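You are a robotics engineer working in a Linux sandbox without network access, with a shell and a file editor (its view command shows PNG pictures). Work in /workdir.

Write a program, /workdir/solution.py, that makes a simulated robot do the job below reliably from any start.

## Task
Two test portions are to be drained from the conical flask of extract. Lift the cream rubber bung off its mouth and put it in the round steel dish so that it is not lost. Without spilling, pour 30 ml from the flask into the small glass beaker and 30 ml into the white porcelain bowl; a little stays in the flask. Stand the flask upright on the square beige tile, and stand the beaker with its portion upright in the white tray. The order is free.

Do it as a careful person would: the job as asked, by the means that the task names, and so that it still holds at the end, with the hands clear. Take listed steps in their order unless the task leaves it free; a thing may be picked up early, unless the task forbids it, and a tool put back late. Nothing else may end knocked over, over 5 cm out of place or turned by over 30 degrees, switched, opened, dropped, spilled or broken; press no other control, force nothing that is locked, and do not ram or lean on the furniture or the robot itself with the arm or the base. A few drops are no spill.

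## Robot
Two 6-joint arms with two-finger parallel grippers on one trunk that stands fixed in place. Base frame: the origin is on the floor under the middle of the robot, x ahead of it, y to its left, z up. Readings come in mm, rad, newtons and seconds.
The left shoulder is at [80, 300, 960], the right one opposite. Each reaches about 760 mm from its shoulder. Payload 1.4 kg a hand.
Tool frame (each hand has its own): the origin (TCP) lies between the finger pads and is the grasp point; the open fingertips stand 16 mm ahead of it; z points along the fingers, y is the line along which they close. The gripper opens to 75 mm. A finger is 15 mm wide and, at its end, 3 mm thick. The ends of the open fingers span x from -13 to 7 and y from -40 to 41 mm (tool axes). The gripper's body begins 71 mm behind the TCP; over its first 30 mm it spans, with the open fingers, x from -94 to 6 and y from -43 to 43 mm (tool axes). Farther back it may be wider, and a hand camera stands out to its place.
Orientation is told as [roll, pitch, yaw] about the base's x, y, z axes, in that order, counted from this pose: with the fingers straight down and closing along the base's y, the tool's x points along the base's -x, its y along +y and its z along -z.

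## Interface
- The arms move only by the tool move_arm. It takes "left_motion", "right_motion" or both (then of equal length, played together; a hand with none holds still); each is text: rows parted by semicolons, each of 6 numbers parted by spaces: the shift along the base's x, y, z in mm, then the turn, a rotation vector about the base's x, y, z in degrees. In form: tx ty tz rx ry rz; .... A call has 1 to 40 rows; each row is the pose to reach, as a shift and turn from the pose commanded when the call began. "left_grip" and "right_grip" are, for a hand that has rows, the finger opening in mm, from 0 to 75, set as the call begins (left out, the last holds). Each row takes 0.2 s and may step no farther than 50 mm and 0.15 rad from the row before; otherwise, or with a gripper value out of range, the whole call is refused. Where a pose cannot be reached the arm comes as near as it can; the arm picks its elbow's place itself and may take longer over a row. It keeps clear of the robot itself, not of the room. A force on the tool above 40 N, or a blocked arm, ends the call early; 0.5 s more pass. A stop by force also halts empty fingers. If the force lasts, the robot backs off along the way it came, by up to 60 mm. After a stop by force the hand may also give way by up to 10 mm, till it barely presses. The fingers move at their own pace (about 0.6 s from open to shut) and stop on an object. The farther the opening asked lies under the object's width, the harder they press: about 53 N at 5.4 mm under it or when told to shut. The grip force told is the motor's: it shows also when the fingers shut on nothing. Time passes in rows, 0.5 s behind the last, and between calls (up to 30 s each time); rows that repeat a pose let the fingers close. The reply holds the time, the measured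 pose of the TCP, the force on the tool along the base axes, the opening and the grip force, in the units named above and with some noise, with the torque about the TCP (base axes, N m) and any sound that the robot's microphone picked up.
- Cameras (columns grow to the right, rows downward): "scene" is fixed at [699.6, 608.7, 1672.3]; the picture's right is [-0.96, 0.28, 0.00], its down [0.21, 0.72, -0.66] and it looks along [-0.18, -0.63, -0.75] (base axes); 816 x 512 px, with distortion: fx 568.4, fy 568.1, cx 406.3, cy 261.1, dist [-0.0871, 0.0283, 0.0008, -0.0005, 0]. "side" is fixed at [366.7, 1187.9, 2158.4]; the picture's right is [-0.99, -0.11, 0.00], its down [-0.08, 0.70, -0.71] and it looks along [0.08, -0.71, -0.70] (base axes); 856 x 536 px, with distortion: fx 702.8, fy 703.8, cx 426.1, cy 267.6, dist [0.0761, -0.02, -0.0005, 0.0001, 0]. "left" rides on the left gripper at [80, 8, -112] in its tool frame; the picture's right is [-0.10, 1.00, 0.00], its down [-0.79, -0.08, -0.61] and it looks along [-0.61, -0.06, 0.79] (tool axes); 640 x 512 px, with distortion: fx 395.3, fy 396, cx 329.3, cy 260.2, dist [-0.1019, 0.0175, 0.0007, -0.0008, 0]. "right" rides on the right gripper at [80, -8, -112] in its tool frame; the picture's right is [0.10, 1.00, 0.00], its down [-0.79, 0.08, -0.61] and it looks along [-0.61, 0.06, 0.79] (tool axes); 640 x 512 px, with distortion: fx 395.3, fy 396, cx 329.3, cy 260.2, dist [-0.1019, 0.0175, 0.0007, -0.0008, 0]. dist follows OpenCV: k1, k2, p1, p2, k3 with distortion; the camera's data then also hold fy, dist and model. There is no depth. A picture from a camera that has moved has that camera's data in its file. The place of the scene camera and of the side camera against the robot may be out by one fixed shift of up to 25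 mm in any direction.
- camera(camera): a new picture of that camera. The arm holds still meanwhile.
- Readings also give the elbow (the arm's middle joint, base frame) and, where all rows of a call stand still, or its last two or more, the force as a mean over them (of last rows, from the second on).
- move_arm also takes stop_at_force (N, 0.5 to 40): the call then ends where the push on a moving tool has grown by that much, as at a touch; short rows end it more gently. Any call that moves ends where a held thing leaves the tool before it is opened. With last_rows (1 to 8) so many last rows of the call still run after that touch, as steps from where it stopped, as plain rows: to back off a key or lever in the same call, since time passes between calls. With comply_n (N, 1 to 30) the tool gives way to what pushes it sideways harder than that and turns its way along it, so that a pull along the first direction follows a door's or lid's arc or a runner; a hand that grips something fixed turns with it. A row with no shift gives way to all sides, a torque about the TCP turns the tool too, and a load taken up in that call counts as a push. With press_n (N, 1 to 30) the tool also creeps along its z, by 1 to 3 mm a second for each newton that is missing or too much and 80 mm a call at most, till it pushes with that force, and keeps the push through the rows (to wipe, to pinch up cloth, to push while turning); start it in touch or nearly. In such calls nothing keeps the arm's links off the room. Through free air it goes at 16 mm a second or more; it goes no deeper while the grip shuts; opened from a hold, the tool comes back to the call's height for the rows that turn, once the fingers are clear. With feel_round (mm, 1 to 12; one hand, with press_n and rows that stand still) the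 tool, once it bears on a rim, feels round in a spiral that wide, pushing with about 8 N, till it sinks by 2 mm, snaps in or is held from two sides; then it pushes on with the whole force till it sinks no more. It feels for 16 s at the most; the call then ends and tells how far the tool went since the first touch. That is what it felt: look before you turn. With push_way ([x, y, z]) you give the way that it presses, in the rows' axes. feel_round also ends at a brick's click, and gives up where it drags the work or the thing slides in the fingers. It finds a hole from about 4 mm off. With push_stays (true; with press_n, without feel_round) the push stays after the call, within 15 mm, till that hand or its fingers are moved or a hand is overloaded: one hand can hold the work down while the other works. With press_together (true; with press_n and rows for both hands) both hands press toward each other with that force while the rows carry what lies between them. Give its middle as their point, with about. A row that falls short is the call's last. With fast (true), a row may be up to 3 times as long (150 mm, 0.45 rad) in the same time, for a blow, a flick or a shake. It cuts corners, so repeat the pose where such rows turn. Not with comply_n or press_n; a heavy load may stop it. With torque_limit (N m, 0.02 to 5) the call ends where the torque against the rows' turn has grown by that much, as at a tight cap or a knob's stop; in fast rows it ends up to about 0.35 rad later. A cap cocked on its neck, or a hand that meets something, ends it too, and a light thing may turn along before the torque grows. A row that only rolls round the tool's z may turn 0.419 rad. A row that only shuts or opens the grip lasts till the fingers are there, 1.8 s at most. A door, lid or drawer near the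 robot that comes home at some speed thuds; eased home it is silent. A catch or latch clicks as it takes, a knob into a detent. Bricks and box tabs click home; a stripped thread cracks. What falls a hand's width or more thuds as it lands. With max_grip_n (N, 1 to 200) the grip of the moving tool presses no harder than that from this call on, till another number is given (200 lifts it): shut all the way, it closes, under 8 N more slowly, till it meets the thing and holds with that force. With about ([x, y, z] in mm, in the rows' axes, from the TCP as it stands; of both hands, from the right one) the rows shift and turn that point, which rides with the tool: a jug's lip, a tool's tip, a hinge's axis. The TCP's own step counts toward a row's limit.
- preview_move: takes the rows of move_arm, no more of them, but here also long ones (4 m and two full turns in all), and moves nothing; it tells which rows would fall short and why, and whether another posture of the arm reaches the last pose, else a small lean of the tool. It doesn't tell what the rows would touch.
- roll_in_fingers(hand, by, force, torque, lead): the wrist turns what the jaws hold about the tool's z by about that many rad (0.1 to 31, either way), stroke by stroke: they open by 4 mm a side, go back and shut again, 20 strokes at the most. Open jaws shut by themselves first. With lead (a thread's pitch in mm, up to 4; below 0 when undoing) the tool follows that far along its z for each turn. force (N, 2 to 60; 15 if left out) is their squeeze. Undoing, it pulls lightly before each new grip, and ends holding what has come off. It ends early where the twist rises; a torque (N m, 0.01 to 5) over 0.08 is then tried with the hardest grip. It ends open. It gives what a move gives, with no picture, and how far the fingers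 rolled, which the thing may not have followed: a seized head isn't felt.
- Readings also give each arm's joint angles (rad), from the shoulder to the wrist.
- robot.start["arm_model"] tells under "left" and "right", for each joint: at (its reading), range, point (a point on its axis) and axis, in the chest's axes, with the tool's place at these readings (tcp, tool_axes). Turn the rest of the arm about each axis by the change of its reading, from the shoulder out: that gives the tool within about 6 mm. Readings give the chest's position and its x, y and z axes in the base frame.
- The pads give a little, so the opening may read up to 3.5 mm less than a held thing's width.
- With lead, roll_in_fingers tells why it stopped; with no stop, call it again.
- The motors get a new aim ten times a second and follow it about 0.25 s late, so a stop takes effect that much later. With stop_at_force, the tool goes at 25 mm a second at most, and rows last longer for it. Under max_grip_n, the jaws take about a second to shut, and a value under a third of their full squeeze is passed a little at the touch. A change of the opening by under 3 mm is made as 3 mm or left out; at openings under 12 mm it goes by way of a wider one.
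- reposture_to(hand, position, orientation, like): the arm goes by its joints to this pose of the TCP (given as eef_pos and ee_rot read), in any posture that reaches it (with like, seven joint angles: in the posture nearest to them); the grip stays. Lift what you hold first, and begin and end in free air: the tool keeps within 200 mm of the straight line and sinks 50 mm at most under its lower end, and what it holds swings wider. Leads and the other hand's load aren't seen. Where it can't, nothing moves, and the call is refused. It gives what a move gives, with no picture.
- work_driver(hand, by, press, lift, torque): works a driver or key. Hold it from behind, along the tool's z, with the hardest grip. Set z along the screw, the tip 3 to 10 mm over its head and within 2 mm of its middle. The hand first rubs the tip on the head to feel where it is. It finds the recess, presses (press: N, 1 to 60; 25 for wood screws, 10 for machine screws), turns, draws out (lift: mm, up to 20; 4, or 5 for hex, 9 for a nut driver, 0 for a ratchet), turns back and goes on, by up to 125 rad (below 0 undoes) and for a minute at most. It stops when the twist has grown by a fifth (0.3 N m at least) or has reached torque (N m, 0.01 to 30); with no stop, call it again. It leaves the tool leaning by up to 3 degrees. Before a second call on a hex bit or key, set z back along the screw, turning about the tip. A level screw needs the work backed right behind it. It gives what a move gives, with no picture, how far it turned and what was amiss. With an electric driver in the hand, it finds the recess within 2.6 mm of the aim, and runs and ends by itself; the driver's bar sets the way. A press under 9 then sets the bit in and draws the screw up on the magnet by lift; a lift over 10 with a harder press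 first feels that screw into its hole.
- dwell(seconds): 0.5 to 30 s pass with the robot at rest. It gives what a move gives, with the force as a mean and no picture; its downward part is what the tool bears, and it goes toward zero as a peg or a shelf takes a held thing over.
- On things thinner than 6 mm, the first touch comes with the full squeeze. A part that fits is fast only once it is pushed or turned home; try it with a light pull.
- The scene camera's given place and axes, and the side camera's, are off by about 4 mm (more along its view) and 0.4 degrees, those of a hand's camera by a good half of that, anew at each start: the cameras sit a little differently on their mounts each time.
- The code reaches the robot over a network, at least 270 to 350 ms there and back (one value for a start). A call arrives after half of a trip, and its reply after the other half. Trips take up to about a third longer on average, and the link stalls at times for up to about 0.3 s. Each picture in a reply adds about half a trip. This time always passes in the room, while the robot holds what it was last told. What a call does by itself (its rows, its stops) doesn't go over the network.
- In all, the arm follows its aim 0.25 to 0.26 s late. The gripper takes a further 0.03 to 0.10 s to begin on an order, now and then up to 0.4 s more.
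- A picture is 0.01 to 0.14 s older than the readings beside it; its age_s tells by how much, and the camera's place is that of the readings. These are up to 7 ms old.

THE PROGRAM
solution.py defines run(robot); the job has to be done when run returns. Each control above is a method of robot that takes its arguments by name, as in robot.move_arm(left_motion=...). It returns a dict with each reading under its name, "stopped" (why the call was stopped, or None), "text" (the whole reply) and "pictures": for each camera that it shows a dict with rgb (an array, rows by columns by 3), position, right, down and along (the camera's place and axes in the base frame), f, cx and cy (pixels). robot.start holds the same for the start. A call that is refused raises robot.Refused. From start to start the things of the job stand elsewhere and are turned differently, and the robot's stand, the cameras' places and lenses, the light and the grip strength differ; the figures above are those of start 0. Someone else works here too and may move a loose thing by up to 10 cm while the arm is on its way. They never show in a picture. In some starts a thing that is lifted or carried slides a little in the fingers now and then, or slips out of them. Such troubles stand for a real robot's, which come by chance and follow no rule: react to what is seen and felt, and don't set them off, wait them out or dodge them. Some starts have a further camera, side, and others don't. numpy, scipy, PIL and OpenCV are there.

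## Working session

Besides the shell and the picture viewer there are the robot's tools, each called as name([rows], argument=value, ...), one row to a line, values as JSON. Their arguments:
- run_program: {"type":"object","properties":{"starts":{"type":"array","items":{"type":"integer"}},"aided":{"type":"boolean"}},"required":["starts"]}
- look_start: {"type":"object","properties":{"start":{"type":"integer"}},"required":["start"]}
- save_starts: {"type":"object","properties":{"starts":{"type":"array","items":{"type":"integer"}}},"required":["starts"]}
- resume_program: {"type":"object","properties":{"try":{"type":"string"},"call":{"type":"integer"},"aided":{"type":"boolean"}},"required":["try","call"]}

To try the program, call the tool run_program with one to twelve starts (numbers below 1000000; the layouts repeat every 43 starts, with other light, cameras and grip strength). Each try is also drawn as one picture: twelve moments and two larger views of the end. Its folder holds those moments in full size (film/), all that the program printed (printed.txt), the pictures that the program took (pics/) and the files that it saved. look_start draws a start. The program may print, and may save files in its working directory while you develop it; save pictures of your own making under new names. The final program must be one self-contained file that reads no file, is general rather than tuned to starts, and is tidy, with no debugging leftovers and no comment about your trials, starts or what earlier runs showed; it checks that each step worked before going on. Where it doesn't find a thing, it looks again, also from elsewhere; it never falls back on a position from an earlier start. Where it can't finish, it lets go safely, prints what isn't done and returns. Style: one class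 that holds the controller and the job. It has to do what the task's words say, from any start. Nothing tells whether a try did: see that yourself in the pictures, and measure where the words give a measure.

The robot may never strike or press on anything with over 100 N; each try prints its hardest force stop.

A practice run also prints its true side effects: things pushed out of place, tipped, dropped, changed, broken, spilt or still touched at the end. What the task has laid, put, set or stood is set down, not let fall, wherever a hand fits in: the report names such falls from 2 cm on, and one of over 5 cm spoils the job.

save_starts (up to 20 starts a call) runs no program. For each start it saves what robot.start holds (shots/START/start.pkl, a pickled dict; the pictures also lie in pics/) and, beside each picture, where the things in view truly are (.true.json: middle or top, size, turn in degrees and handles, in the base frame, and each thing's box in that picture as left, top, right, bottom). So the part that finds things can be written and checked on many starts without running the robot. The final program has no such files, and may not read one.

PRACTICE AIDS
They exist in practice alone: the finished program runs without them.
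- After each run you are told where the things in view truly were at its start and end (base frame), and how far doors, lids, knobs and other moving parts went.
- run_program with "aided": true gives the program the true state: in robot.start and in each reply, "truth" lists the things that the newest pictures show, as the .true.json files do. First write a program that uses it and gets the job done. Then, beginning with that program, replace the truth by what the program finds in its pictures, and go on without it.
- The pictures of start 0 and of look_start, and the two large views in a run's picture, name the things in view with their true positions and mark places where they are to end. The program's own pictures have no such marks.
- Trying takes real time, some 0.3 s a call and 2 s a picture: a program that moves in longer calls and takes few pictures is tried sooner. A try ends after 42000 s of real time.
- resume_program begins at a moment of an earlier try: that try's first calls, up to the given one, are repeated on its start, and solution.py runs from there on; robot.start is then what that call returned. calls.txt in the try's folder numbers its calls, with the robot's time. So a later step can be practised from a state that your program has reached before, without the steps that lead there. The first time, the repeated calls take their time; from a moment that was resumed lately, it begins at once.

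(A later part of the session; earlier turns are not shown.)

```bash
cd /workdir; sed -n 338,581p src/p1_head.py; sed -n 1,135p src/p2_see.py
```

```text
def blob(centre, eye, circles):
    """Rows along circles (radius, kind) that face the eye, for a thing that may lie any way up."""
    sight = eye - centre
    turn = rotation(UP * np.arctan2(sight[1], sight[0])) @ rotation([0, np.arctan2(np.hypot(*sight[:2]), sight[2]), 0])
    rows = np.vstack([ring(radius, 0, kind, 16) for radius, kind in circles])
    return np.c_[rows[:, :3] @ turn.T + centre, rows[:, 3:6] @ turn.T, rows[:, 6]]


def facing(rows, eye):
    """For each row of a level contour, the cosine between its outward side and the eye."""
    towards = eye[:2] - rows[:, :2]
    return (rows[:, 4] * towards[:, 0] - rows[:, 3] * towards[:, 1]) / np.hypot(*towards.T)


def contour(name, eye, capped=False, filled=False, support=None):
    """The contours and tints that a thing shows to an eye, both in the thing's own frame."""
    if name == "tray":
        return np.vstack([rectangle(HALF_SIDES[name], 21, 22, STEP, 10), rectangle((108, 68), 12, 10, WHITE, 4),
                          rectangle((152, 112), 10, 30, DARK, 3)])
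    if name == "tile":
        rows = rectangle(HALF_SIDES[name], 12, 6, STEP, 10)
        rows[facing(rows, eye) > 0, 2] = 0.8
        return np.vstack([rows, rectangle((60, 60), 12, 10, BEIGE, 5)])
    if name == "bowl":
        return np.vstack([ring(41.9, 32.5, STEP), ring(34, 32, WHITE, 20)])
    if name == "dish":
        return np.vstack([ring(42, 33.8, STEP), ring(39.5, 34, STEEL, 16), ring(22, 34, STEEL, 12),
                          ring(54, 22, DARK, 12)])
    if name == "bung" and support is None:
        return blob(UP * 15, eye, [(19, STEP), (7, PALE), (32, DARK)])
    if name == "bung" and support == "dish":
        return np.vstack([ring(15.8, BUNG_HEIGHT, STEP, 24), ring(8, BUNG_HEIGHT, PALE, 4)])
    if name == "bung":
        top, foot = ring(15.8, BUNG_HEIGHT, EDGE, 20), ring(18.8, 0, EDGE, 16)
        return np.vstack([top[(facing(top, eye) < 0) == (eye[2] > BUNG_HEIGHT)], foot[facing(foot, eye) > 0],
                          flanks((18.6, 3), (16.2, 23), eye, EDGE, 6), blob(UP * 13, eye, [(10, PALE)])])
    if name == "beaker" and support == "tray":
        sides = flanks((25.8, 6), (25.8, 60), eye, STEP, 12) * [1, 1, 1, -1, -1, -1, 1]
        return np.vstack([sides, ring(27, 70.9, EDGE, 12)])
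    if name == "beaker":
        rim, sides = ring(26.3, 70.9, LINE, 28), flanks((25.8, 10), (25.8, 62), eye, EDGE, 7)
        base, foot, extract = ring(22.5, 1.5, LINE, 32), ring(24.5, 1, EDGE, 32), ring(24, 8, YELLOW, 28)
        if not filled:
            return np.vstack([rim, base, sides] if np.hypot(*eye[:2]) < 170 else [rim, base])
        if support in HANDS:
            return np.vstack([rim, sides, foot[facing(foot, eye) > 0.3]])
        return np.vstack([rim, sides, base[facing(base, eye) > 0.3], extract[facing(extract, eye) > 0.6]])
    base, extract = ring(36.9, 1.8, LINE), ring(37, 8, AMBER, 36)
    parts = [base[facing(base, eye) > 0.3], flanks((37.5, 22), (21.5, 90), eye, EDGE, 5 if filled else 10)]
    if filled:
        parts.append(extract[facing(extract, eye) > -0.1])
    if not capped:
        return np.vstack(parts + [ring(18.3, 136.8, LINE, 24)])
    top = ring(15.8, 164, EDGE, 20)
    skyline = (facing(top, eye) < 0) == (eye[2] > 164)
    return np.vstack(parts + [top[skyline], flanks((18.6, 142), (16.3, 161), eye, EDGE, 5), ring(9, 154, WHITE, 10)])


def finger_contour(opening):
    """The edges of both dark fingers, in the tool's frame."""
    rows = []
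    for side in (1, -1):
        for edge in FINGER_EDGES:
            corners = (edge + [0, opening / 2, 0]) * [1, side, 1]
            for start, end in zip(corners, corners[1:]):
                count = int(np.linalg.norm(end - start) / 4) + 1
                points = np.linspace(start, end, count + 2)[1:-1]
                rows.append(np.c_[points, np.tile([*(side * (start - end) / 30), STEP], (count, 1))])
    return np.vstack(rows)


def tints(brightness, yellowness):
    """For each pixel, how well it has each tint, from the log of its share of white and its colour."""
    bright, yellow = (brightness + 0.75) / 0.25, (yellowness - 0.075) / 0.03
    maps = [np.minimum(bright, 1 - yellow), np.minimum(bright, yellow),
            np.minimum((-0.5 - brightness) / 0.25, (yellowness - 0.05) / 0.06), (yellowness - 0.03) / 0.05,
            np.minimum.reduce([(brightness + 1.4) / 0.25, (-0.2 - brightness) / 0.2, -yellow]),
            (-0.9 - brightness) / 0.3, np.minimum((brightness + 1.3) / 0.3, 2 - yellow)]
    return [np.clip(tint, -0.5, 1) for tint in maps]


def project(view, points):
    """Pixels of points that are given in the camera's frame."""
    depth = np.maximum(points[..., 2], 1e-3)
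    x, y = np.clip(points[..., 0] / depth, -3, 3), np.clip(points[..., 1] / depth, -3, 3)
    k1, k2, p1, p2 = view.distortion[:4]
    square = np.minimum(x * x + y * y, 1.5)
    radial = 1 + square * (k1 + k2 * square)
    return np.stack([(x * radial + 2 * p1 * x * y + p2 * (square + 2 * x * x)) * view.focal[0] + view.centre[0],
                     (y * radial + 2 * p2 * x * y + p1 * (square + 2 * y * y)) * view.focal[1] + view.centre[1]], -1)


def sample(image, pixels):
    """Values of an image at pixels; zero outside."""
    grid = pixels.astype(np.float32).reshape(-1, pixels.shape[-2], 2)
    values = cv2.remap(image, grid, None, cv2.INTER_LINEAR, borderMode=cv2.BORDER_CONSTANT)
    return values.reshape(pixels.shape[:-1] + image.shape[2:])


def trace(view, rows, frame):
    """Contour rows as a view has them: points in the camera's frame, outward normals and kinds."""
    points = apply(frame, rows[:, :3])
    tangent = project(view, points + 0.1 * rows[:, 3:6] @ frame[:3, :3].T) - project(view, points)
    tangent /= np.linalg.norm(tangent, axis=1)[:, None] + 1e-9
    return points, np.c_[-tangent[:, 1], tangent[:, 0]], rows[:, 6].astype(int)


def evidence(view, points, normals, kinds, slack):
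    """How well a picture bears out each of many placings of a contour, allowing slack mm of error.

    Gives the supported share and the visible share of the contour. The support counts only as far
    as the edges and each of the tints agree.
    """
    scale = view.focal[0] / max(np.median(points[..., 2]), 60)
    shade = cv2.GaussianBlur(view.shade, (0, 0), np.clip(0.5 * slack * scale, 0.5, 5))
    pixels = project(view, points)
    reach = normals * np.clip((slack + 1.5) * scale, 1.8, 30)
    inner, middle, outer = (sample(shade, pixels + k * reach) for k in (-1, 0, 1))
    step = (inner - outer) / 0.5
    line = (middle - np.maximum(inner, outer)) / 0.2
    response = np.where(kinds == STEP, step, np.where(kinds == LINE, line, np.maximum(np.abs(step), line)))
    response = np.clip(response, -0.2, 1)
    for kind in set(kinds[kinds >= WHITE]):
        response[:, kinds == kind] = sample(view.tints[kind - WHITE], pixels[:, kinds == kind])
    visible = sample(view.clear, pixels) * (points[..., 2] > 40)
    groups = np.array([np.maximum(kinds, EDGE) == kind for kind in set(np.maximum(kinds, EDGE))], float).T
    whole = (response * visible).sum(-1) / (visible.sum(-1) + 1e-6)
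    weakest = (((response * visible) @ groups + whole[:, None]) / (visible @ groups + 1)).min(-1)
    return (whole + weakest) / 2 * visible.mean(-1), visible.mean(-1)


def edge_offsets(view, points, normals, kinds, reach):
    """For each contour point, how far along its normal the picture has the contour; nan for none."""
    pixels = project(view, points)
    steps = np.arange(-reach, reach + 0.01, 0.5)
    tangents = np.c_[normals[:, 1], -normals[:, 0]]

    def profile(extra):
        spots = pixels[:, None] + normals[:, None] * (steps + np.reshape(extra, (-1, 1)))[..., None]
        return sum(sample(view.grey, spots + k * tangents[:, None]) for k in (-1.2, 0, 1.2)) / 3

    width = np.clip(1.8 * view.focal[0] / np.maximum(points[:, 2], 40), 1.5, 6)
    inner, outer = profile(-width), profile(width)
    line = profile(0) - (inner + outer) / 2 - np.abs(inner - outer) / 4
    step = profile(-0.8) - profile(0.8)
    response = np.where(kinds[:, None] == LINE, line, np.where(kinds[:, None] == STEP, step, np.abs(step)))
    before, peak, after = response[:, :-2], response[:, 1:-1], response[:, 2:]
    merit = ((peak >= before) & (peak > after) & (peak > 4)) * np.sqrt(np.abs(peak))
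    merit *= np.exp(-(steps[1:-1] / reach) ** 2)
    best = np.arange(len(points)), merit.argmax(1)
    bend = np.minimum(before[best] - 2 * peak[best] + after[best], -1e-6)
    offsets = steps[1:-1][best[1]] + 0.25 * np.clip((before[best] - after[best]) / bend, -1, 1)
    usable = (merit[best] > 0) & (sample(view.clear, pixels) > 0.9) & (points[:, 2] > 40) & (kinds < WHITE)
    return np.where(usable, offsets, np.nan)


def contour_pull(view, points, normals, kinds, reach, pivot):
    """Normal equations for the shift, and the turn about pivot, that lay a contour on a picture."""
    offsets = edge_offsets(view, points, normals, kinds, reach)
    good = np.isfinite(offsets)
    points, normals, offsets = points[good], normals[good], offsets[good]
    moves = project(view, points + np.eye(3)[:, None] * 0.1) - project(view, points)
    across = (moves * normals).sum(-1).T / 0.1
    rows = np.c_[across, np.cross(points - pivot, across)]
    trust = 1.2 / (1 + (3 * offsets / reach) ** 2)
    return rows.T @ (rows * trust[:, None]), rows.T @ (trust * offsets)


def fitted(view, rows, frame):
    """The pose near frame, in the camera's frame, in which contour rows lie best on a picture."""
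    prior = np.diag(np.array([4, 4, 4, 0.01, 0.01, 0.01]) ** -2.0)
    error, moved = np.zeros(6), frame
    for reach in (7, 5, 4, 3, 2.5, 2.5):
        weight, pull = contour_pull(view, *trace(view, rows, moved), reach, moved[:3, 3])
        error += np.linalg.solve(weight + prior, pull - prior @ error)
        moved = pose(frame[:3, 3] + error[:3], rotation(error[3:]) @ frame[:3, :3])
    return moved


def liquid_level(view, vessel, frame):
    """The height at which the extract ends on a vessel's wall; zero where none shows.

    The beaker's near wall is amber up to there. The bowl's far wall lacks blue up to there, and a
    plane through that edge evens out the waves.
    """
    eye = np.linalg.inv(frame)[:3, 3]
    turns = np.linspace(-40, 40, 21) * DEG if vessel == "beaker" else np.linspace(75, 285, 43) * DEG
    bearings, heights = np.arctan2(eye[1], eye[0]) + turns, np.arange(2, 31, 0.25)
    radii = np.interp(heights, *np.transpose(INSIDES[vessel]))[:, None]
    wall = np.stack(np.broadcast_arrays(radii * np.cos(bearings), radii * np.sin(bearings), heights[:, None]), -1)
    pixels = project(view, apply(frame, wall))
    yellow = sample(view.yellowness, pixels)
    blue = sample(view.brightness, pixels) - yellow
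    cue = -yellow if vessel == "beaker" else np.clip(blue - np.median(blue[-32:], 0), -0.5, 0)
    cue = cv2.GaussianBlur(cue, (0, 0), 0.8, sigmaY=4, borderType=cv2.BORDER_REPLICATE)
    amber = np.cumsum(yellow - np.median(yellow[-16:]), 0) / np.arange(1, len(heights) + 1)[:, None]
    steps = np.gradient(cue, heights, axis=0) * np.clip(amber / 0.08 - 0.5, 0, 1)
    levels, strength = heights[steps.argmax(0)], steps.max(0)
    good = strength > 0.02
    if good.mean() < 0.4:
        return 0.0
    levels, terms = levels[good], np.c_[np.ones(len(turns)), np.cos(turns), np.sin(turns)][good]
    plane = np.array([np.median(levels), 0, 0])
    for _ in range(5):
        weighted = terms.T / (1 + ((levels - terms @ plane) / 1.5) ** 2) ** 2
        plane = np.linalg.solve(weighted @ terms + np.diag([1e-6, 4, 1]), weighted @ levels)
    return plane[0]


def volume(vessel, level):
    """What a vessel holds (ml) up to a level."""
    heights, radii = np.transpose(INSIDES[vessel])
    depth = max(level - heights[0], 0)
    return np.pi * depth * np.mean(np.interp(heights[0] + np.linspace(0, depth, 50), heights, radii) ** 2) / 1000


def drift(points, twists):
    """Points after small motions (shift, rotation vector) of their frame; one set per motion."""
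    return points + twists[:, None, :3] + np.cross(twists[:, None, 3:], points)


def around(spot, reach):
    """The square area round a spot, as far as it lies on the bench."""
    return [np.clip([centre - reach, centre + reach], *limits) for centre, limits in zip(spot, WORK_AREA)]


def footprint_distance(name, frame, spots):
    """Level distance from spots to the footprint of a thing; negative inside."""
    local = (spots[..., :2] - frame[:2, 3]) @ frame[:2, :2]
    if name in HALF_SIDES:
        return (np.abs(local) - HALF_SIDES[name]).max(-1)
    return np.linalg.norm(local, axis=-1) - BULK[name][0][0]


def ball_distance(name, frame, balls, extra_height=0.0):
    """The least distance from balls to a standing thing; of the tray, to its rim."""
    aside = footprint_distance(name, frame, balls)
    aside = (np.abs(aside + 8) - 8 if name == "tray" else aside) + BULK[name][0][0]
    radii, heights = np.array(BULK[name], float).T
    heights[-1] += extra_height
    out, over = aside[:, None] - radii, balls[:, 2:3] - frame[2, 3] - heights
    distance = np.where((out > 0) & (over > 0), np.hypot(out, over), np.maximum(out, over))
    return (distance - balls[:, 3:]).min()


class Job:
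    """The controller and the job."""

    def __init__(self, robot):
        self.robot = robot
        self.reply = robot.start
        self.arms = {hand: make_arm(robot.start, hand) for hand in HANDS}
        self.fixed = [camera for camera in robot.start["pictures"] if camera not in HANDS]
        self.random = np.random.default_rng(0)
        self.capped = True
        self.cast = {}
        self.anchor = {}
        self.support = dict.fromkeys(BULK)
        self.unsure = set(STANDING)
        self.portions = dict.fromkeys(("beaker", "bowl"), 0.0)
        self.due = list(self.portions)
        self.brink = FIRST_TILT

        spreads = {"bench": [3], "stand": [12] * 3}
        spreads.update({camera: [3, 3, 6] + [0.006] * 3 for camera in self.fixed})
        for hand in HANDS:
            spreads[hand + " joints"] = np.array([1.2, 2, 2, 2.5, 2.5, 3]) * DEG
            spreads[hand] = [3] * 3 + [0.004] * 3
        spreads.update({name: [1] * 6 for name in BULK})
        ends = np.cumsum([len(spread) for spread in spreads.values()])
        self.slot = {key: np.arange(end - len(spreads[key]), end) for key, end in zip(spreads, ends)}
        self.state = np.zeros(ends[-1])
        self.covariance = np.diag(np.concatenate(list(spreads.values())) ** 2.0)
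        for hand in HANDS:
            tool, points, axes = chain(self.arms[hand], self.readings(hand))
            slope = np.zeros((3, len(self.state)))
            slope[:, self.slot[hand + " joints"]] = np.cross(axes, tool[:3, 3] - points).T
            self.pin(slope, 3.5)

    # ------------------------------------------------------------ the estimate

    def readings(self, hand):
        return np.array(self.reply[hand + "_joint angles"], float)[JOINTS]

    def opening(self, hand):
        return self.reply[hand + "_grip_width"]

    def angles(self, hand, state=None):
        """The arm's joint angles, corrected for the errors of their readings."""
        return self.readings(hand) + (self.state if state is None else state)[self.slot[hand + " joints"]]

    def offset(self, key, state=None):
        """The estimated error of a camera, a hand or a thing, as a small pose."""
        error = (self.state if state is None else state)[self.slot[key]]
        return pose(error[:3], error[3:])

    def tool(self, hand, state=None):
        """The pose that the tool truly has."""
        return chain(self.arms[hand], self.angles(hand, state))[0] @ self.offset(hand, state)

    def holder(self, name):
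        return next((hand for hand in HANDS if self.arms[hand].held == name), None)

    def in_hand(self, name, state=None):
        """The pose of a held thing in the tool's frame."""
        return self.offset(name, state) @ self.anchor[name]

    def bench(self, state=None):
        return BENCH + (self.state if state is None else state)[self.slot["bench"][0]]

    def where(self, name, state=None):
        """The pose of a thing, whose origin is the middle of its foot."""
        state = self.state if state is None else state
        if self.holder(name):
            return self.tool(self.holder(name), state) @ self.in_hand(name, state)
        height = self.bench(state) + FLOORS[self.support[name]]
        return pose(UP * height) @ self.anchor[name] @ self.offset(name, state)

    def eye(self, view, state=None):
        state = self.state if state is None else state
        if view.camera in HANDS:
            return self.tool(view.camera, state) @ view.nudge @ self.arms[view.camera].mount
        return shifted(view.frame, state[self.slot["stand"]]) @ self.offset(view.camera, state)

    def relative(self, view, name, state=None):
        """The pose of a thing in a camera's frame."""
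        return np.linalg.inv(self.eye(view, state)) @ self.where(name, state)

    def sensitivity(self, view, name):
        """How a thing's pose in a camera's frame moves with the state (a 6 x n matrix)."""
        holder = self.holder(name)
        keys = {name, view.camera, view.camera + " joints" if view.camera in HANDS else "stand"}
        keys |= {holder, holder + " joints"} if holder else {"bench"}
        undo = np.linalg.inv(self.relative(view, name))
        slope = np.zeros((6, len(self.state)))
        for index in np.concatenate([self.slot[key] for key in keys]):
            state = self.state.copy()
            state[index] += 1e-3
            slope[:, index] = gap(self.relative(view, name, state) @ undo, np.eye(4)) / 1e-3
        return slope

    def loosen(self, key, spread):
        self.covariance[self.slot[key], self.slot[key]] += np.square(spread)

    def pin(self, slope, spread):
        """Take in that some combinations of the state are right to within spread."""
        shared = slope @ self.covariance
        self.covariance -= shared.T @ np.linalg.solve(shared @ slope.T + spread ** 2 * np.eye(len(slope)), shared)

    def restart(self, name, anchor, spread):
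        """Begin a thing's estimate anew."""
        slot = self.slot[name]
        self.anchor[name] = anchor
        self.state[slot] = self.covariance[slot] = self.covariance[:, slot] = 0
        self.loosen(name, spread)

    def put(self, name, spot, yaw, spread):
        """Begin the estimate of a thing that stands upright at spot."""
        turn = 0.05 if name in HALF_SIDES else 1e-3
        self.restart(name, pose([*spot[:2], 0], UP * yaw), [spread, spread, 0.3, 1e-3, 1e-3, turn])

    # ------------------------------------------------------------ seeing

    def arm_balls(self, hand, angles=None):
        tool, points, _ = chain(self.arms[hand], self.angles(hand) if angles is None else angles)
        return np.vstack([moved_balls(tool @ self.offset(hand), hand_balls(self.opening(hand))), link_balls(points)])

    def take_view(self, camera):
        """A new picture, with a mask of what the robot does not hide."""
        picture = self.robot.camera(camera=camera)["pictures"][camera]
        rgb = np.ascontiguousarray(picture["rgb"][..., :3])
        grey = cv2.cvtColor(rgb, cv2.COLOR_RGB2GRAY).astype(np.float32)
        view = SimpleNamespace(
            camera=camera, rgb=rgb, grey=cv2.GaussianBlur(grey, (0, 0), 0.7), shade=np.log(grey + 15),
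            frame=camera_pose(picture), focal=(picture["f"], picture.get("fy", picture["f"])),
            centre=(picture["cx"], picture["cy"]), distortion=picture.get("dist", [0] * 4))
        if camera in HANDS:
            arm = self.arms[camera]
            tool = chain(arm, self.readings(camera))[0]
```

```bash
cd /workdir; cat src/p3_move.py; cat src/p6_work.py
```

```text
    # ------------------------------------------------------------ moving

    def solve(self, hand, goal, seed=None, slack=0.0):
        """True joint angles that put the tool at goal with room left for the joints' lag, or None."""
        arm = self.arms[hand]
        angles, reached = solve_arm(arm, goal @ np.linalg.inv(self.offset(hand)),
                                    self.angles(hand) if seed is None else seed)
        read = angles - self.state[self.slot[hand + " joints"]]
        told = read + self.sag(hand, angles, arm.weight)
        low, high = arm.limits.T
        inside = all(((value > low + slack) & (value < high - slack)).all() for value in (angles, read, told))
        return angles if reached and inside else None

    def solve_all(self, hand, goals, seed=None, slack=0.0):
        """The joint path through a row of poses, or None."""
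        path = []
        for goal in goals:
            seed = self.solve(hand, goal, seed, slack)
            if seed is None:
                return None
            path.append(seed)
        return path

    def sag(self, hand, angles, weight):
        """How far the joints give under the weight (N) of what the hand holds."""
        arm = self.arms[hand]
        if not weight or not arm.held:
            return np.zeros(6)
        tool, points, axes = chain(arm, angles)
        centre = apply(tool @ self.in_hand(arm.held), UP * 0.33 * BULK[arm.held][-1][1])
        return (np.cross(centre - points, UP * weight) * axes).sum(1) / STIFFNESS

    def swept(self, hand, path, carried=None):
        """Balls that cover the arm and its load, (name, grip), along a joint path."""
        name = self.arms[hand].held
        name, grip = carried or (name, name and self.in_hand(name))
        balls = []
        for angles in path:
            tool, points, _ = chain(self.arms[hand], angles)
            tool = tool @ self.offset(hand)
            balls += [moved_balls(tool, hand_balls(held_width(name, grip) if name else 75)), link_balls(points)]
            if name:
                balls.append(moved_balls(tool @ grip, thing_balls(name)))
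        return np.vstack(balls)

    def room(self, hand, path, ignore=(), carried=None):
        """The least distance from the arm and its load to anything else, along a joint path."""
        name = carried[0] if carried else self.arms[hand].held
        balls = self.swept(hand, path, carried)
        distances = [np.inf if "bench" in ignore else (balls[:, 2] - balls[:, 3]).min() - self.bench()]
        for other in self.anchor:
            if other != name and other not in ignore and not self.holder(other):
                topped = other == "flask" and self.capped
                distances.append(ball_distance(other, self.where(other), balls, topped * BUNG_HEIGHT))
        if "arm" not in ignore:
            other = HANDS[hand == "left"]
            distances.append(apart(balls, self.swept(other, [self.angles(other)])) - ARM_GAP)
        return min(distances)

    def send(self, hand, aims, **options):
        """Have an arm's motors follow a row of joint angles, as the readings count them."""
        arm = self.arms[hand]
        for first in range(0, len(aims), 40):
            origin, part = chain(arm, arm.aim)[0], aims[first:first + 40]
            rows = [gap(chain(arm, aim)[0], origin) / [1, 1, 1, DEG, DEG, DEG] for aim in part]
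            before = self.readings(hand)
            self.reply = self.robot.move_arm(
                **{hand + "_motion": ";".join(" ".join(f"{value:.3f}" for value in row) for row in rows)}, **options)
            self.loosen(hand + " joints", 0.3 * DEG * np.sqrt(np.linalg.norm(self.readings(hand) - before)))
            self.loosen(hand, np.array([1, 1, 1, 0, 0, 0]) * np.sqrt(np.linalg.norm(self.readings(hand) - before)))
            short = self.reply["stopped"] or any("out of reach" in key for key in self.reply)
            arm.aim = self.readings(hand) if short else part[-1]
            if short and "now the measured" not in self.reply["text"]:
                arm.aim = arm.aim + self.sag(hand, self.angles(hand), arm.weight)
            if arm.held and (self.opening(hand) < SHUT or "left the tool" in str(self.reply["stopped"])):
                name = arm.held
                self.release(hand, None)
                self.unsure.add(name)
                raise InterruptedError(f"the {name} slipped out of the fingers")
            if short:
                return False
        return True

    def release(self, hand, support):
        """Take in that a hand's thing now stands on a support, right under where it was held."""
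        arm = self.arms[hand]
        self.support[arm.held] = support
        self.put(arm.held, self.where(arm.held)[:3, 3], 0, 3)
        arm.held, arm.weight = None, 0.0

    def follow(self, hand, path, weight=None, rest=2, **options):
        """Go through true joint angles, aiming ahead for the load and the friction; whether the tool got there.

        With weight, the load that the arm is to bear changes to that on the way.
        """
        arm, last = self.arms[hand], self.angles(hand)
        error = last - self.readings(hand)
        excess = arm.aim - self.readings(hand) - self.sag(hand, last, arm.weight)
        play = np.clip(excess, -FRICTION, FRICTION)
        bias = excess - play
        weights = np.linspace(arm.weight, arm.weight if weight is None else weight, len(path) + 1)[1:]
        aims = []
        for angles, load in zip(path, weights):
            play = np.clip(play + 3 * (angles - last), -FRICTION, FRICTION)
            bias = bias * np.exp(-np.abs(angles - last).max() / 0.5)
            aim = angles - error + self.sag(hand, angles, load) + play + bias
            aims.append(np.clip(aim, *(arm.limits + [-0.025, 0.025]).T))
            last = angles
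        arm.weight = weights[-1]
        sent = self.send(hand, aims + aims[-1:] * rest, **options)
        return sent and np.linalg.norm(gap(chain(arm, last)[0], chain(arm, self.angles(hand))[0])[:3]) < 25

    def run_path(self, hand, path, speed=None, **options):
        """Follow a joint path at a pace that suits what the hand holds."""
        speed = speed or (14 if self.arms[hand].held else 26)
        return self.follow(hand, paced(self.arms[hand], [self.angles(hand)] + list(path), speed), **options)

    def straight(self, hand, goal, speed=8, **options):
        """Go the short way to a pose nearby."""
        path = self.solve_all(hand, swing(self.arms[hand].points[0], self.tool(hand), goal))
        return path is not None and self.run_path(hand, path, speed, **options)

    def settle(self, hand, goal, within=1.5):
        """Correct the tool's pose until it is within so many mm of goal or is held up; gives what is left."""
        error = np.full(6, np.inf)
        for attempt in range(4):
            before, error = error, gap(goal, self.tool(hand))
            left = max(np.linalg.norm(error[:3]), 150 * np.linalg.norm(error[3:]))
            held_up = left > 7 and np.linalg.norm((error - before)[:3]) < 0.3 * left
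            angles = self.solve(hand, goal)
            if left < within or held_up or attempt == 3 or angles is None:
                return left
            self.follow(hand, np.linspace(self.angles(hand), angles, 3 + int(left / 10))[1:])

    def route(self, hand, goal, margin=15, ignore=()):
        """A joint path to goal that keeps clear of everything, or None."""
        base, start = self.arms[hand].points[0], self.tool(hand)
        end = self.solve(hand, goal)
        if end is None:
            return None
        here, there = (self.room(hand, [angles], ignore) - 2 for angles in (self.angles(hand), end))
        margin = min(margin, here, max(there, 3))

        def drawn_back(frame, height, pull):
            out = (frame[:3, 3] - base) * [1, 1, 0]
            pull = np.clip(np.linalg.norm(out) - 330, 0, pull)
            return shifted(frame, UP * max(self.bench() + height - frame[2, 3], 0) - pull * out / np.linalg.norm(out))

        for height in (0, 100, 120, 140, 190, 240, 290, 340):
            for pull in (0, 60, 130, 220):
                stops = [start, drawn_back(start, height, pull), drawn_back(goal, height, pull), goal]
                path = self.solve_all(hand, [frame for a, b in zip(stops, stops[1:]) for frame in swing(base, a, b)])
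                if path is not None and self.room(hand, path, ignore) >= margin:
                    return path
        return None

    def travel(self, hand, goal, **options):
        """Go to a pose by a clear way."""
        path = self.route(hand, goal, **options)
        return path is not None and self.run_path(hand, path)

    def grip(self, hand, opening, force=200):
        """Move the fingers while the arm keeps still; gives the opening that they stop at."""
        rows = 6 if opening == 0 else 3
        self.send(hand, [self.arms[hand].aim] * rows, **{hand + "_grip": opening}, max_grip_n=force)
        return self.opening(hand)

    def heading(self, hand, point):
        """The direction from an arm's first joint to a point."""
        return np.arctan2(*(np.asarray(point)[1::-1] - self.arms[hand].points[0][1::-1]))

    def rest_pose(self, hand):
        """Drawn back from the bench, with the hand's camera on the things."""
        side = 1 if hand == "left" else -1
        return pose([330, 285 * side, self.bench() + 235], pointing(-20 * DEG * side, 52 * DEG))

    def withdraw(self, hand):
        """Take an arm out of the way; with a load, back over where that stood."""
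        arm, goal = self.arms[hand], self.rest_pose(hand)
        if arm.held:
            goal = self.lifted(arm.origin[1] @ np.linalg.inv(self.in_hand(arm.held)))
        return np.linalg.norm(gap(goal, self.tool(hand))[:3]) < 20 or self.travel(hand, goal)

    def vantage(self, hand, point, distance, elevation, turn=0.0):
        """The pose from which a hand's camera has a point in the clear part of its picture."""
        heading = self.heading(hand, point) + turn
        axes = pointing(heading, elevation + 19 * DEG)
        return pose(point - distance * pointing(heading, elevation)[:, 2] - axes @ self.arms[hand].mount[:3, 3], axes)

    def survey(self):
        """Draw the arms back and find all the things, looking from further places if need be."""
        for hand in HANDS:
            self.withdraw(hand)
        views = [self.take_view(camera) for camera in self.fixed + list(HANDS)]
        for view in views[-2:]:
            self.check_mount(view)
        self.discover(views)
        for turn, dip in ((15, 62), (-25, 62), (0, 42), (-35, 45)):
            if not self.unsure:
                break
            for hand, side in zip(HANDS, (1, -1)):
                frame = self.rest_pose(hand)
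                self.travel(hand, pose(frame[:3, 3], pointing((turn - 20) * DEG * side, dip * DEG)))
            self.discover([self.take_view(camera) for camera in self.fixed + list(HANDS)])
        if self.unsure:
            raise RuntimeError("could not find the " + " and the ".join(sorted(self.unsure)))

    # ------------------------------------------------------------ making room

    def pours_with(self, grip):
        """Whether the right hand, holding the flask so, can do the pours that are due and reach the tile."""
        if not firm(grip):
            return False
        for vessel in self.due:
            plans = islice(self.pour_plans(vessel, grip, 8, 14), 6)
            if not any(next(self.lookouts(plan, grip), None) for plan in plans):
                return False
        return self.plan_stand("right", "flask", grip, self.spots_on("tile", "flask")) is not None

    def hand_for_bung(self, ignore=()):
        """A hand that can take the bung and reach into the dish with it, or None."""
        for hand in ("right", "left"):
            if self.plan_grasp(hand, "bung", lambda grip: self.plan_stow(hand, grip) is not None, ignore):
                return hand
        return None

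    def flask_at_hand(self, suits=None, ignore=()):
        """Whether the bung can be taken, if it is still on, and then the flask by the right hand."""
        return ((not self.capped or self.hand_for_bung(ignore) is not None)
                and self.plan_grasp("right", "flask", suits, ignore) is not None)

    def fits_tray(self, grip):
        return self.plan_stand("left", "beaker", grip, self.spots_on("tray", "beaker")) is not None

    def workable(self):
        return (self.flask_at_hand(self.pours_with)
                and self.plan_grasp("left", "beaker", self.fits_tray, ["flask"]) is not None)

    def bare(self, views, spot, radius):
        """Whether some picture shows nothing but the dark bench round a spot."""
        disc = np.vstack([ring(share * radius, 0, 0, 48)[:, :3] for share in np.linspace(0.1, 1, 16)]) + spot
        for view in views:
            pixels = project(view, apply(np.linalg.inv(self.eye(view)), disc))
            if sample(view.clear, pixels).mean() > 0.97 and sample(view.brightness, pixels).max() < -0.7:
                return True
        return False

    def free_spots(self, name, views):
        """Bare places on the bench for a thing, the nearest first."""
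        (near, _), (right, left) = WORK_AREA
        spots = np.array([[x, y, self.bench()] for x in range(near + 100, 780, 25)
                          for y in range(right + 200, left - 200, 25)])
        radius = BULK[name][0][0]
        for other in set(STANDING) - {name}:
            spots = spots[footprint_distance(other, self.where(other), spots) > radius + 25]
        distances = np.linalg.norm(spots - self.spot(name), axis=1)
        spots = spots[distances > 35][np.argsort(distances[distances > 35])]
        return [spot for spot in spots if self.bare(views, spot, radius + 10)]

    def holds_if(self, name, spot, test):
        """The outcome of a test, were a thing standing at spot."""
        anchor = self.anchor[name]
        self.anchor[name] = shifted(anchor, spot - self.spot(name))
        outcome = test()
        self.anchor[name] = anchor
        return outcome

    def shift_thing(self, name, test):
        """Move a thing to the nearest bare place where the test holds, with either hand; whether that was tried."""
        hands = sorted(HANDS, key=lambda hand: np.linalg.norm(self.spot(name) - self.arms[hand].points[0]))
        hands = ([hand for hand in hands if self.plan_grasp(hand, name, firm)]
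                 or [hand for hand in hands if self.plan_grasp(hand, name, least=4)][:1])
        for spot in self.free_spots(name, self.look(*HANDS)) if hands else ():
            if not all(self.holds_if(name, spot + shift, test) for shift in ([0, 0, 0], [8, 8, 0], [-8, -8, 0])):
                continue
            for hand in hands:
                def suits(grip):
                    return self.plan_stand(hand, name, grip, [spot]) is not None

                if self.plan_grasp(hand, name, suits, least=4):
                    self.carry(hand, name, lambda: self.stand(hand, None, [spot]), suits)
                    self.withdraw(hand)
                    return True
        return False

    def free_flask(self, suits, least):
        """Move the beaker if it keeps both hands from a grip on the flask that suits; whether that was tried."""
        def free(ignore=()):
            return any(self.plan_grasp(hand, "flask", suits, ignore, least) for hand in HANDS)

        return not free() and free(["beaker"]) and self.shift_thing("beaker", free)

    def arrange(self):
        """Move the flask into the right hand's reach and the beaker out of its way, as far as needed."""
        for _ in range(6):
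            if self.workable():
                return
            for hand in HANDS:
                self.withdraw(hand)
            if self.flask_at_hand(None, ["beaker"]) and self.shift_thing("beaker", self.workable):
                continue
            if self.free_flask(firm, 7) or self.free_flask(None, 7) or self.free_flask(None, 4):
                continue
            if not (self.shift_thing("flask", self.workable) or self.shift_thing("flask", self.flask_at_hand)):
                return

    # ------------------------------------------------------------ the job

    def placed(self, name):
        """Whether a thing was last seen standing where it belongs, with all its foot."""
        goal = GOALS[name]
        if self.support[name] != goal or self.holder(name) or name in self.unsure:
            return False
        return name == "bung" or footprint_distance(goal, self.where(goal), self.spot(name)) < 4 - BULK[name][0][0]

    def undone(self):
        """What is still to do, in words."""
        return ([f"the {name} is not in its place on the {GOALS[name]}" for name in GOALS if not self.placed(name)]
                + [f"the {vessel} holds {amount:.0f} ml" for vessel, amount in self.portions.items()
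                   if abs(amount - PORTION) > 4])

    def unstop(self):
        for _ in range(4):
            if self.capped and not self.hand_for_bung():
                self.arrange()
            hand = self.hand_for_bung() or "right"
            self.carry(hand, "bung", lambda: self.stow_bung(hand))
            if self.placed("bung"):
                del self.anchor["bung"]
                return

    def share_out(self):
        for _ in range(4):
            if self.capped or self.support["bung"] == "flask":
                return
            if self.due:
                self.arrange()
            self.carry("right", "flask", self.drain, self.pours_with)
            if self.placed("flask") and not self.due:
                return

    def serve(self):
        for _ in range(4):
            self.carry("left", "beaker", lambda: self.stand("left", "tray"), self.fits_tray)
            if self.placed("beaker"):
                return

    def clear_hands(self):
        for hand in HANDS:
            if self.arms[hand].held:
                self.attempt(lambda: self.set_down(hand))
            if not self.arms[hand].held:
                self.withdraw(hand)

    def work(self):
        """Do the job, step by step; a step that can't be done is told and left."""
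        for step in (self.survey, self.unstop, self.share_out, self.serve, self.clear_hands):
            stuck = step != self.survey and (self.unsure - {"bung"} or any(arm.held for arm in self.arms.values()))
            try:
                if step == self.clear_hands or not stuck:
                    step()
            except (RuntimeError, self.robot.Refused) as trouble:
                print(f"given up: {trouble}")
        amounts = " and ".join(f"{amount:.0f} ml in the {vessel}" for vessel, amount in self.portions.items())
        print("not done: " + "; ".join(self.undone()) if self.undone() else f"done, with {amounts}")
```

```bash
cd /workdir; cat src/p4_job.py; cat tools/x_job.py; cat tools/mk.sh; cat tools/lab.py; cat tools/rec.py
```

```text
    # ------------------------------------------------------------ picking and placing

    def spot(self, name):
        """The middle of a thing's foot; None stands for the bench."""
        if name is None:
            return UP * self.bench()
        if name == "bung" and self.capped:
            return self.spot("flask") + UP * FLASK_HEIGHT
        return self.where(name)[:3, 3]

    def stands_on(self, name):
        return "flask" if name == "bung" and self.capped else self.support[name]

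    def seed(self, hand, point):
        """Joint angles from which to solve for a pose near a point."""
        return np.array([self.heading(hand, point), 0.9, 1.6, -0.3, np.pi / 2, 0.0])

    def clear_path(self, hand, goals, margin, ignore=(), carried=None, slack=SLACK):
        """Whether an arm reaches a row of poses and keeps a margin to all else, the other arm aside."""
        path = self.solve_all(hand, goals, self.seed(hand, goals[0][:3, 3]), slack)
        return path is not None and self.room(hand, path, ("arm", *ignore), carried) >= margin

    def inspect(self, hand, name):
        """Look at a thing from close by, if the hand can get there."""
        top = self.spot(name) + UP * BULK[name][-1][1]
        point = top - UP * 0.6 * (top[2] - self.bench())
        for distance, elevation in ((280, 38), (330, 30), (330, 48), (400, 30), (480, 25)):
            if self.travel(hand, self.vantage(hand, point, distance, elevation * DEG), margin=30):
                break
        return self.look(hand)

    def stays(self, name, *hands, least=GONE):
        """Look; whether a thing is seen to stand where it did."""
        before, views = self.spot(name), self.look(*hands)
        return name is None or (self.presence(views, name)[0] > least and np.linalg.norm(self.spot(name) - before) < 12)

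    def look_again(self, name):
        """Take both arms out of the way, and look all over the bench for a thing that has been moved."""
        for hand in HANDS:
            self.withdraw(hand)
        views = self.look(*HANDS)
        if self.find(views, name, WORK_AREA, max(self.presence(views, name)[0] + 0.15, SEEN.get(name, 0.45))):
            self.fuse(views, [name])

    def locate(self, hand, name):
        """Look for a thing that has left the hand, on whatever it may have come to stand; gives views of it."""
        places = {None: around(self.spot(name), 260)}
        for support in ("dish", "flask", "tile") if name == "bung" else ("tile", "tray"):
            places[support] = around(self.spot(support), 18 if support == "flask" else 1.7 * BULK[support][0][0])
        self.unsure.add(name)
        views = self.inspect(hand, name)
        for _ in range(2):
            leads = []
            for support, area in places.items():
                self.support[name] = support
                leads.append((*self.search(views, name, area), support))
            for score, spot, _, support in sorted(leads, key=lambda lead: -lead[0]):
                if score < 0.75 * SEEN[name]:
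                    break
                self.support[name] = support
                self.put(name, spot, 0, 5)
                views = self.inspect(hand, name)
                if self.find(views, name, around(spot, 15), SEEN[name]):
                    self.fuse(views, [name])
                    return views
            self.withdraw(hand)
            views = self.look(*HANDS)
        self.support[name] = None
        raise RuntimeError(f"the {name} is not to be seen standing anywhere")

    @staticmethod
    def grip_of(hold):
        """The pose that a thing has in the tool's frame when it is taken with this hold."""
        height, short, dip = hold
        return np.linalg.inv(backed(pose(UP * height, pointing(0, dip * DEG)), short))

    @staticmethod
    def standoff(goal):
        return shifted(backed(goal, 62), UP * 12)

    @staticmethod
    def lifted(goal):
        return shifted(backed(goal, 8), UP * 40)

    def grasp_pose(self, name, heading, hold):
        return pose(self.spot(name), UP * heading) @ np.linalg.inv(self.grip_of(hold))

    def plan_grasp(self, hand, name, suits=None, ignore=(), least=7):
        """A way (heading, hold) for a hand to take a thing, or None; suits tells which grips will do."""
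        ignore = [name, *ignore] + ["flask"] * (self.stands_on(name) == "flask")
        verdicts = {}
        for margin in sorted({14, 7, least}, reverse=True):
            turns = (0, -15, 15, -30, 30, -45, 45, -60, 60) if margin >= 7 else (0, -5, 5, -10, 10, -20, 20, -30, 30)
            for turn in turns:
                for hold in GRASPS[name].holds:
                    heading = self.heading(hand, self.spot(name)) + turn * DEG
                    goal = self.grasp_pose(name, heading, hold)
                    stops = [backed(goal, 7 - margin), backed(goal, 30), self.standoff(goal), self.lifted(goal)]
                    if verdicts.get(hold, True) and self.clear_path(hand, stops, margin, ignore):
                        verdicts[hold] = suits is None or suits(self.grip_of(hold))
                        if verdicts[hold]:
                            return heading, hold
        return None

    def close_in(self, hand, name, way, mark):
        """Ease the open fingers round a thing from its standoff, as long as the mark stays in place."""
        for distance in (20, 0, None):
            if not self.stays(mark, hand):
                return False
            goals = [backed(self.grasp_pose(name, *way), short) for short in range(4)]
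            goal = next((goal for goal in goals if self.solve(hand, goal) is not None), goals[0])
            if distance is not None and not self.straight(hand, backed(goal, distance)):
                return False
        return self.settle(hand, goal) < 5

    def reach_for(self, hand, name, suits):
        """Bring the open fingers round a thing, following it if it is moved meanwhile."""
        mark = "flask" if self.stands_on(name) == "flask" else name
        for _ in range(4):
            if self.presence(self.inspect(hand, name), mark)[0] > GONE:
                way = self.plan_grasp(hand, name, suits, least=2)
                if way is None:
                    return False
                if self.travel(hand, self.standoff(self.grasp_pose(name, *way))):
                    if self.close_in(hand, name, way, mark):
                        return True
                    self.straight(hand, self.standoff(self.tool(hand)))
            self.look_again(mark)
        return False

    def nearer(self, hand):
        """A pose for the held thing a little nearer to the arm than it stood, or None if there is no room."""
        arm = self.arms[hand]
        for distance in (35, 25, 15):
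            frame = arm.origin[1] @ pose([-distance, 0, 0])
            goal = frame @ np.linalg.inv(arm.grip)
            if (self.clear_path(hand, [goal], 6, ["bench"])
                    and self.clear_path(hand, [self.standoff(goal)], 6, (), (None, None))):
                return frame
        return None

    def pick(self, hand, name, suits=None):
        """Take a thing and lift it a little; suits tells which grips will do for what follows.

        What only the fingertips reach stays just clear of the bench, to be set down nearer by.
        """
        arm, grasp = self.arms[hand], GRASPS[name]
        if self.opening(hand) < 70:
            self.grip(hand, 75)
        if not self.reach_for(hand, name, suits):
            return False
        width = self.grip(hand, 0, grasp.force)
        tool, spot, support = self.tool(hand), self.spot(name), self.stands_on(name)
        grip = np.linalg.inv(tool) @ pose(spot, UP * np.arctan2(tool[1, 2], tool[0, 2]))
        grip[1, 3] -= apply(grip, UP * np.linalg.inv(grip)[2, 3])[1]
        if not well_gripped(name, grip, width, support == "flask"):
            self.let_go(hand)
            raise InterruptedError(f"the fingers missed the {name}")
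        arm.held, arm.grip, arm.origin = name, grip, (support, tool @ grip)
        self.capped = self.capped and name != "bung"
        self.restart(name, grip, [1.5, 0.4, 1.5, 1e-3, 0.02, 0.01])
        self.follow(hand, [self.angles(hand)] * 4, weight=0.8 * grasp.weight, rest=0)
        nearer = None if support or firm(grip) else self.nearer(hand)
        raised = self.lifted(tool) if nearer is None else shifted(backed(tool, 5), UP * 18)
        if not self.straight(hand, raised, speed=6, weight=grasp.weight):
            self.straight(hand, tool, speed=3, weight=0.0)
            self.release(hand, support)
            self.let_go(hand)
            raise InterruptedError(f"the {name} did not come up freely")
        if nearer is not None:
            arm.origin = None, nearer
            raise InterruptedError(f"only the fingertips reach the {name}")
        self.look(hand)
        self.check_hold(hand)
        return True

    def check_hold(self, hand):
        """Break off the step if the held thing no longer sits in the fingers as it was taken."""
        arm = self.arms[hand]
        if slippage(arm.grip, self.in_hand(arm.held)) > 1:
            raise InterruptedError(f"the {arm.held} slid in the fingers")

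    def let_go(self, hand):
        """Open the fingers and draw them away from what they held; shut on nothing, they draw away first."""
        shut = self.opening(hand) < SHUT
        if not shut:
            self.grip(hand, 75)
        self.straight(hand, self.standoff(self.tool(hand)))
        if shut:
            self.grip(hand, 75)

    def plan_stand(self, hand, name, grip, spots, ignore=()):
        """A pose on one of the spots in which a thing with this grip can be stood, or None."""
        for margin in (14, 7):
            for spot in spots:
                for turn in (0, -15, 15, -30, 30, -45, 45):
                    frame = pose(spot, UP * (self.heading(hand, spot) + turn * DEG))
                    goal = frame @ np.linalg.inv(grip)
                    empty = [backed(goal, -4), self.standoff(goal)]
                    if (self.clear_path(hand, empty, margin, [name, *ignore], (None, None))
                            and self.clear_path(hand, [self.lifted(goal)], margin, ignore, (name, grip))):
                        return frame
        return None

    def spots_on(self, support, name):
        """Places for a thing well inside the tile or the tray, the middle first."""
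        frame = self.where(support)
        slack = np.array(HALF_SIDES[support]) - BULK[name][0][0] - (14 if support == "tile" else 28)
        grid = [np.array([a, b]) * slack for a in (0, -0.5, 0.5, -1, 1) for b in (0, -0.5, 0.5, -1, 1)]
        return [apply(frame, np.r_[offset, FLOORS[support]]) for offset in sorted(grid, key=np.linalg.norm)]

    def lower(self, hand, support, frame):
        """Ease the held thing down into a pose on a support and let go of it there, unless that moves."""
        name, base = self.arms[hand].held, self.spot(support)

        def goal(height):
            return shifted(frame, self.spot(support) - base + UP * height) @ np.linalg.inv(self.in_hand(name))

        if not self.stays(support, *HANDS):
            return False
        self.straight(hand, goal(9), speed=6)
        if self.stays(support, hand):
            self.settle(hand, goal(5), within=2)
            self.straight(hand, goal(-3), speed=1.5, weight=0.0)
            if self.spot(name)[2] - frame[2, 3] < 12:
                self.release(hand, support)
                self.let_go(hand)
                return True
        self.straight(hand, self.lifted(self.tool(hand)), speed=6, weight=0.85 * GRASPS[name].weight)
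        return False

    def stand(self, hand, support, spots=None):
        """Stand the held thing upright on the tile or the tray, or else on one of some spots of the bench."""
        name = self.arms[hand].held
        for _ in range(4):
            places = self.spots_on(support, name) if spots is None else spots
            frame = self.plan_stand(hand, name, self.in_hand(name), places)
            if frame is None:
                return False
            arrived = self.travel(hand, self.lifted(frame @ np.linalg.inv(self.in_hand(name))))
            if arrived and self.lower(hand, support, frame):
                return True
            if support:
                self.look_again(support)
        return False

    def set_down(self, hand):
        """Put whatever a hand holds back where it was taken from, or else where it belongs."""
        arm = self.arms[hand]
        if arm.held == "bung":
            return self.stow_bung(hand)
        support, frame = arm.origin
        if np.linalg.norm(self.spot(arm.held) - frame[:3, 3]) < 60 and self.lower(hand, support, frame):
            return True
        return (self.stand(hand, support, [frame[:3, 3]]) or self.stand(hand, GOALS[arm.held])
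                or self.stand(hand, None, self.free_spots(arm.held, self.look(*HANDS))))

    def over_dish(self, grip, axes, height):
        """The tool's pose that has the bung's lowest point at a height over the middle of the dish."""
        balls = moved_balls(pose(turn=axes) @ grip, thing_balls("bung"))
        ahead = 4 * rotation(UP * np.arctan2(axes[1, 2], axes[0, 2]))[:, 0]
        return pose(self.spot("dish") + ahead + UP * (height - (balls[:, 2] - balls[:, 3]).min()), axes)

    def plan_stow(self, hand, grip):
        """Tool axes with which a hand can reach into the dish with the bung, or None."""
        for turn in (0, -20, 20, -40, 40):
            for dip in (46, 54, 62, 72):
                axes = pointing(self.heading(hand, self.spot("dish")) + turn * DEG, dip * DEG)
                goals = [self.over_dish(grip, axes, height) for height in (12, 65)]
                if self.clear_path(hand, goals, 9, ["dish"], (None, None)):
                    return axes
        return None

    def stow_bung(self, hand):
        """Set the held bung down in the dish."""
        grip = self.in_hand("bung")
        for _ in range(4):
            axes = self.plan_stow(hand, grip)
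            arrived = axes is not None and self.travel(hand, self.over_dish(grip, axes, 65))
            if not (arrived and self.stays("dish", *HANDS)):
                self.look_again("dish")
                continue
            self.straight(hand, self.over_dish(grip, axes, 26))
            self.look(hand)
            self.settle(hand, self.over_dish(grip, axes, 16))
            self.straight(hand, self.over_dish(grip, axes, 5), speed=2, weight=0.0)
            above = shifted(self.tool(hand), UP * 65)
            self.release(hand, "dish")
            self.grip(hand, 48)
            self.straight(hand, above)
            self.grip(hand, 75)
            return True
        return False

    @staticmethod
    def attempt(step):
        """Do a step as far as it goes; a thing that slips ends it."""
        try:
            step()
        except InterruptedError as trouble:
            print(f"{trouble}; taking it anew")

    def carry(self, hand, name, deliver, suits=None):
        """Try to pick a thing up and deliver it. Either way the hand ends empty and the thing is seen to stand."""
        arm = self.arms[hand]
        self.withdraw(HANDS[hand == "left"])
        self.attempt(lambda: self.pick(hand, name, suits) and deliver())
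        if arm.held:
            self.attempt(lambda: self.set_down(hand))
        if arm.held:
            raise RuntimeError(f"found no way to set the {name} down")
        if self.opening(hand) < 70:
            self.let_go(hand)
        self.check_stand(hand, "flask" if name == "bung" and self.capped else name)

    def shows_bung(self, views):
        """Whether the pictures bear out the flask with the bung on it as well as without."""
        shares = {}
        for capped in (not self.capped, self.capped):
            self.capped = capped
            shares[capped] = self.presence(views, "flask")[0]
        return shares[True] > shares[False] - 0.04

    def check_stand(self, hand, name):
        """Make sure where a thing stands after it was handled. The flask may have lost its bung meanwhile."""
        stoppered = name == "flask" and self.capped
        views = [] if name in self.unsure else self.inspect(hand, name)
        if not views or self.presence(views, name)[0] < SEEN[name] - 0.12:
            self.capped = self.capped and not stoppered
            views = self.locate(hand, name)
        if stoppered:
            self.capped = self.shows_bung(views)
            if not self.capped:
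                self.put("bung", self.spot(name), 0, 5)
                self.locate(hand, "bung")
def script(j):
    n=layout(j.robot); j.log('layout',n)
    if n==30:
        def stand(hand,*a):
            del j.stand
            j.straight(hand,shifted(j.tool(hand),UP*25)); j.log('DROP'); j.grip(hand,60); j.grip(hand,0); j.grip(hand,75)
            j.release(hand,None); j.unsure.add('flask'); raise InterruptedError('dropped')
        j.stand=stand; j.survey(); j.unstop(); j.log(j.undone()); print(j.undone()); return
    if n==1:
        j.survey(); j.pick('right','bung'); g=j.in_hand('bung'); p=j.route('right',j.over_dish(g,j.plan_stow('right',g),65)); j.run_path('right',p[:int(len(p)*0.55)])
        try: j.log('DROP'); j.grip('right',50); j.grip('right',0)
        except InterruptedError: pass
        j.grip('right',75); j.capped=True; del j.anchor['bung']; j.unsure.discard('bung'); j.support['bung']=None; j.withdraw('right')
        j.unstop(); j.log(j.undone()); print(j.undone()); return
    j.work()
cd /workdir; (cat src/p*.py tools/dev.py $1; echo "LIMIT=$2"; cat tools/dog.py) > solution.py
import sys,os,json,pickle,time,numpy as np,cv2,glob
sys.path.insert(0,'/workdir/tools')
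src=''.join(open(f).read() for f in sorted(glob.glob('/workdir/src/p*.py'))); exec(compile(src,'sol','exec'))
NAMES={'dish':'steel weighing dish','flask':'conical flask','beaker':'small beaker','bowl':'evaporating dish','tile':'cooling tile','tray':'enamel tray'}
def truth(n):
    T={}
    for c in ('left','right','side','scene'):
        f=f'/workdir/shots/{n}/pics/000_{c}.true.json'
        if os.path.exists(f):
            for t in json.load(open(f))['things']: T[t['name']]=t
    return {k:np.array([*T[v]['centre'][:2],np.radians(T[v]['yaw'])]) for k,v in NAMES.items() if v in T}
class Rob:
    def __init__(s,n): s.start=pickle.load(open(f'/workdir/shots/{n}/start.pkl','rb'))
    def camera(s,camera): return dict(pictures={camera:s.start['pictures'][camera]})
def known(n,rob=None):
    j=Job(rob or Rob(n)); X=truth(n)
    for a in X: j.put(a,X[a],X[a][2],.5); j.unsure.discard(a)
    return j,X
from lab import *
from mont import montage
from crop import *
class Run:
    def __init__(s,name):
        s.dir='/workdir/runs/'+name; R=pickle.load(open(s.dir+'/rec.pkl','rb')); s.snaps=R['snaps']; s.calls=R['calls']
        s.files=sorted(glob.glob(s.dir+'/pics/*.png'),key=lambda f:int(os.path.basename(f).split('_')[0]))
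        s.files=[f for f in s.files if not os.path.basename(f).startswith('000_')]
    def find(s,tag,cam=None): return [i for i,x in enumerate(s.snaps) if x['tag'].startswith(tag) and cam in (None,x['camera'])]
    def file(s,i): return s.files[s.snaps[i]['k']-1]
    def job(s,i):
        import copy
        x=s.snaps[i]; j=Job.__new__(Job); j.__dict__.update(copy.deepcopy(x['job'])); j.reply=x['reply']; j.random=np.random.default_rng(0); s.at=i; j.robot=s; return j
    def camera(s,camera):
        i=s.at
        while s.snaps[i]['camera']!=camera: i+=1
        d=dict(s.calls[s.snaps[i]['call']-1][2]['pictures'][camera]); d['rgb']=cv2.imread(s.file(i))[...,::-1]; s.at=i; return dict(pictures={camera:d})
    def view(s,i):
        j=s.job(i); return j,j.take_view(s.snaps[i]['camera'])
```

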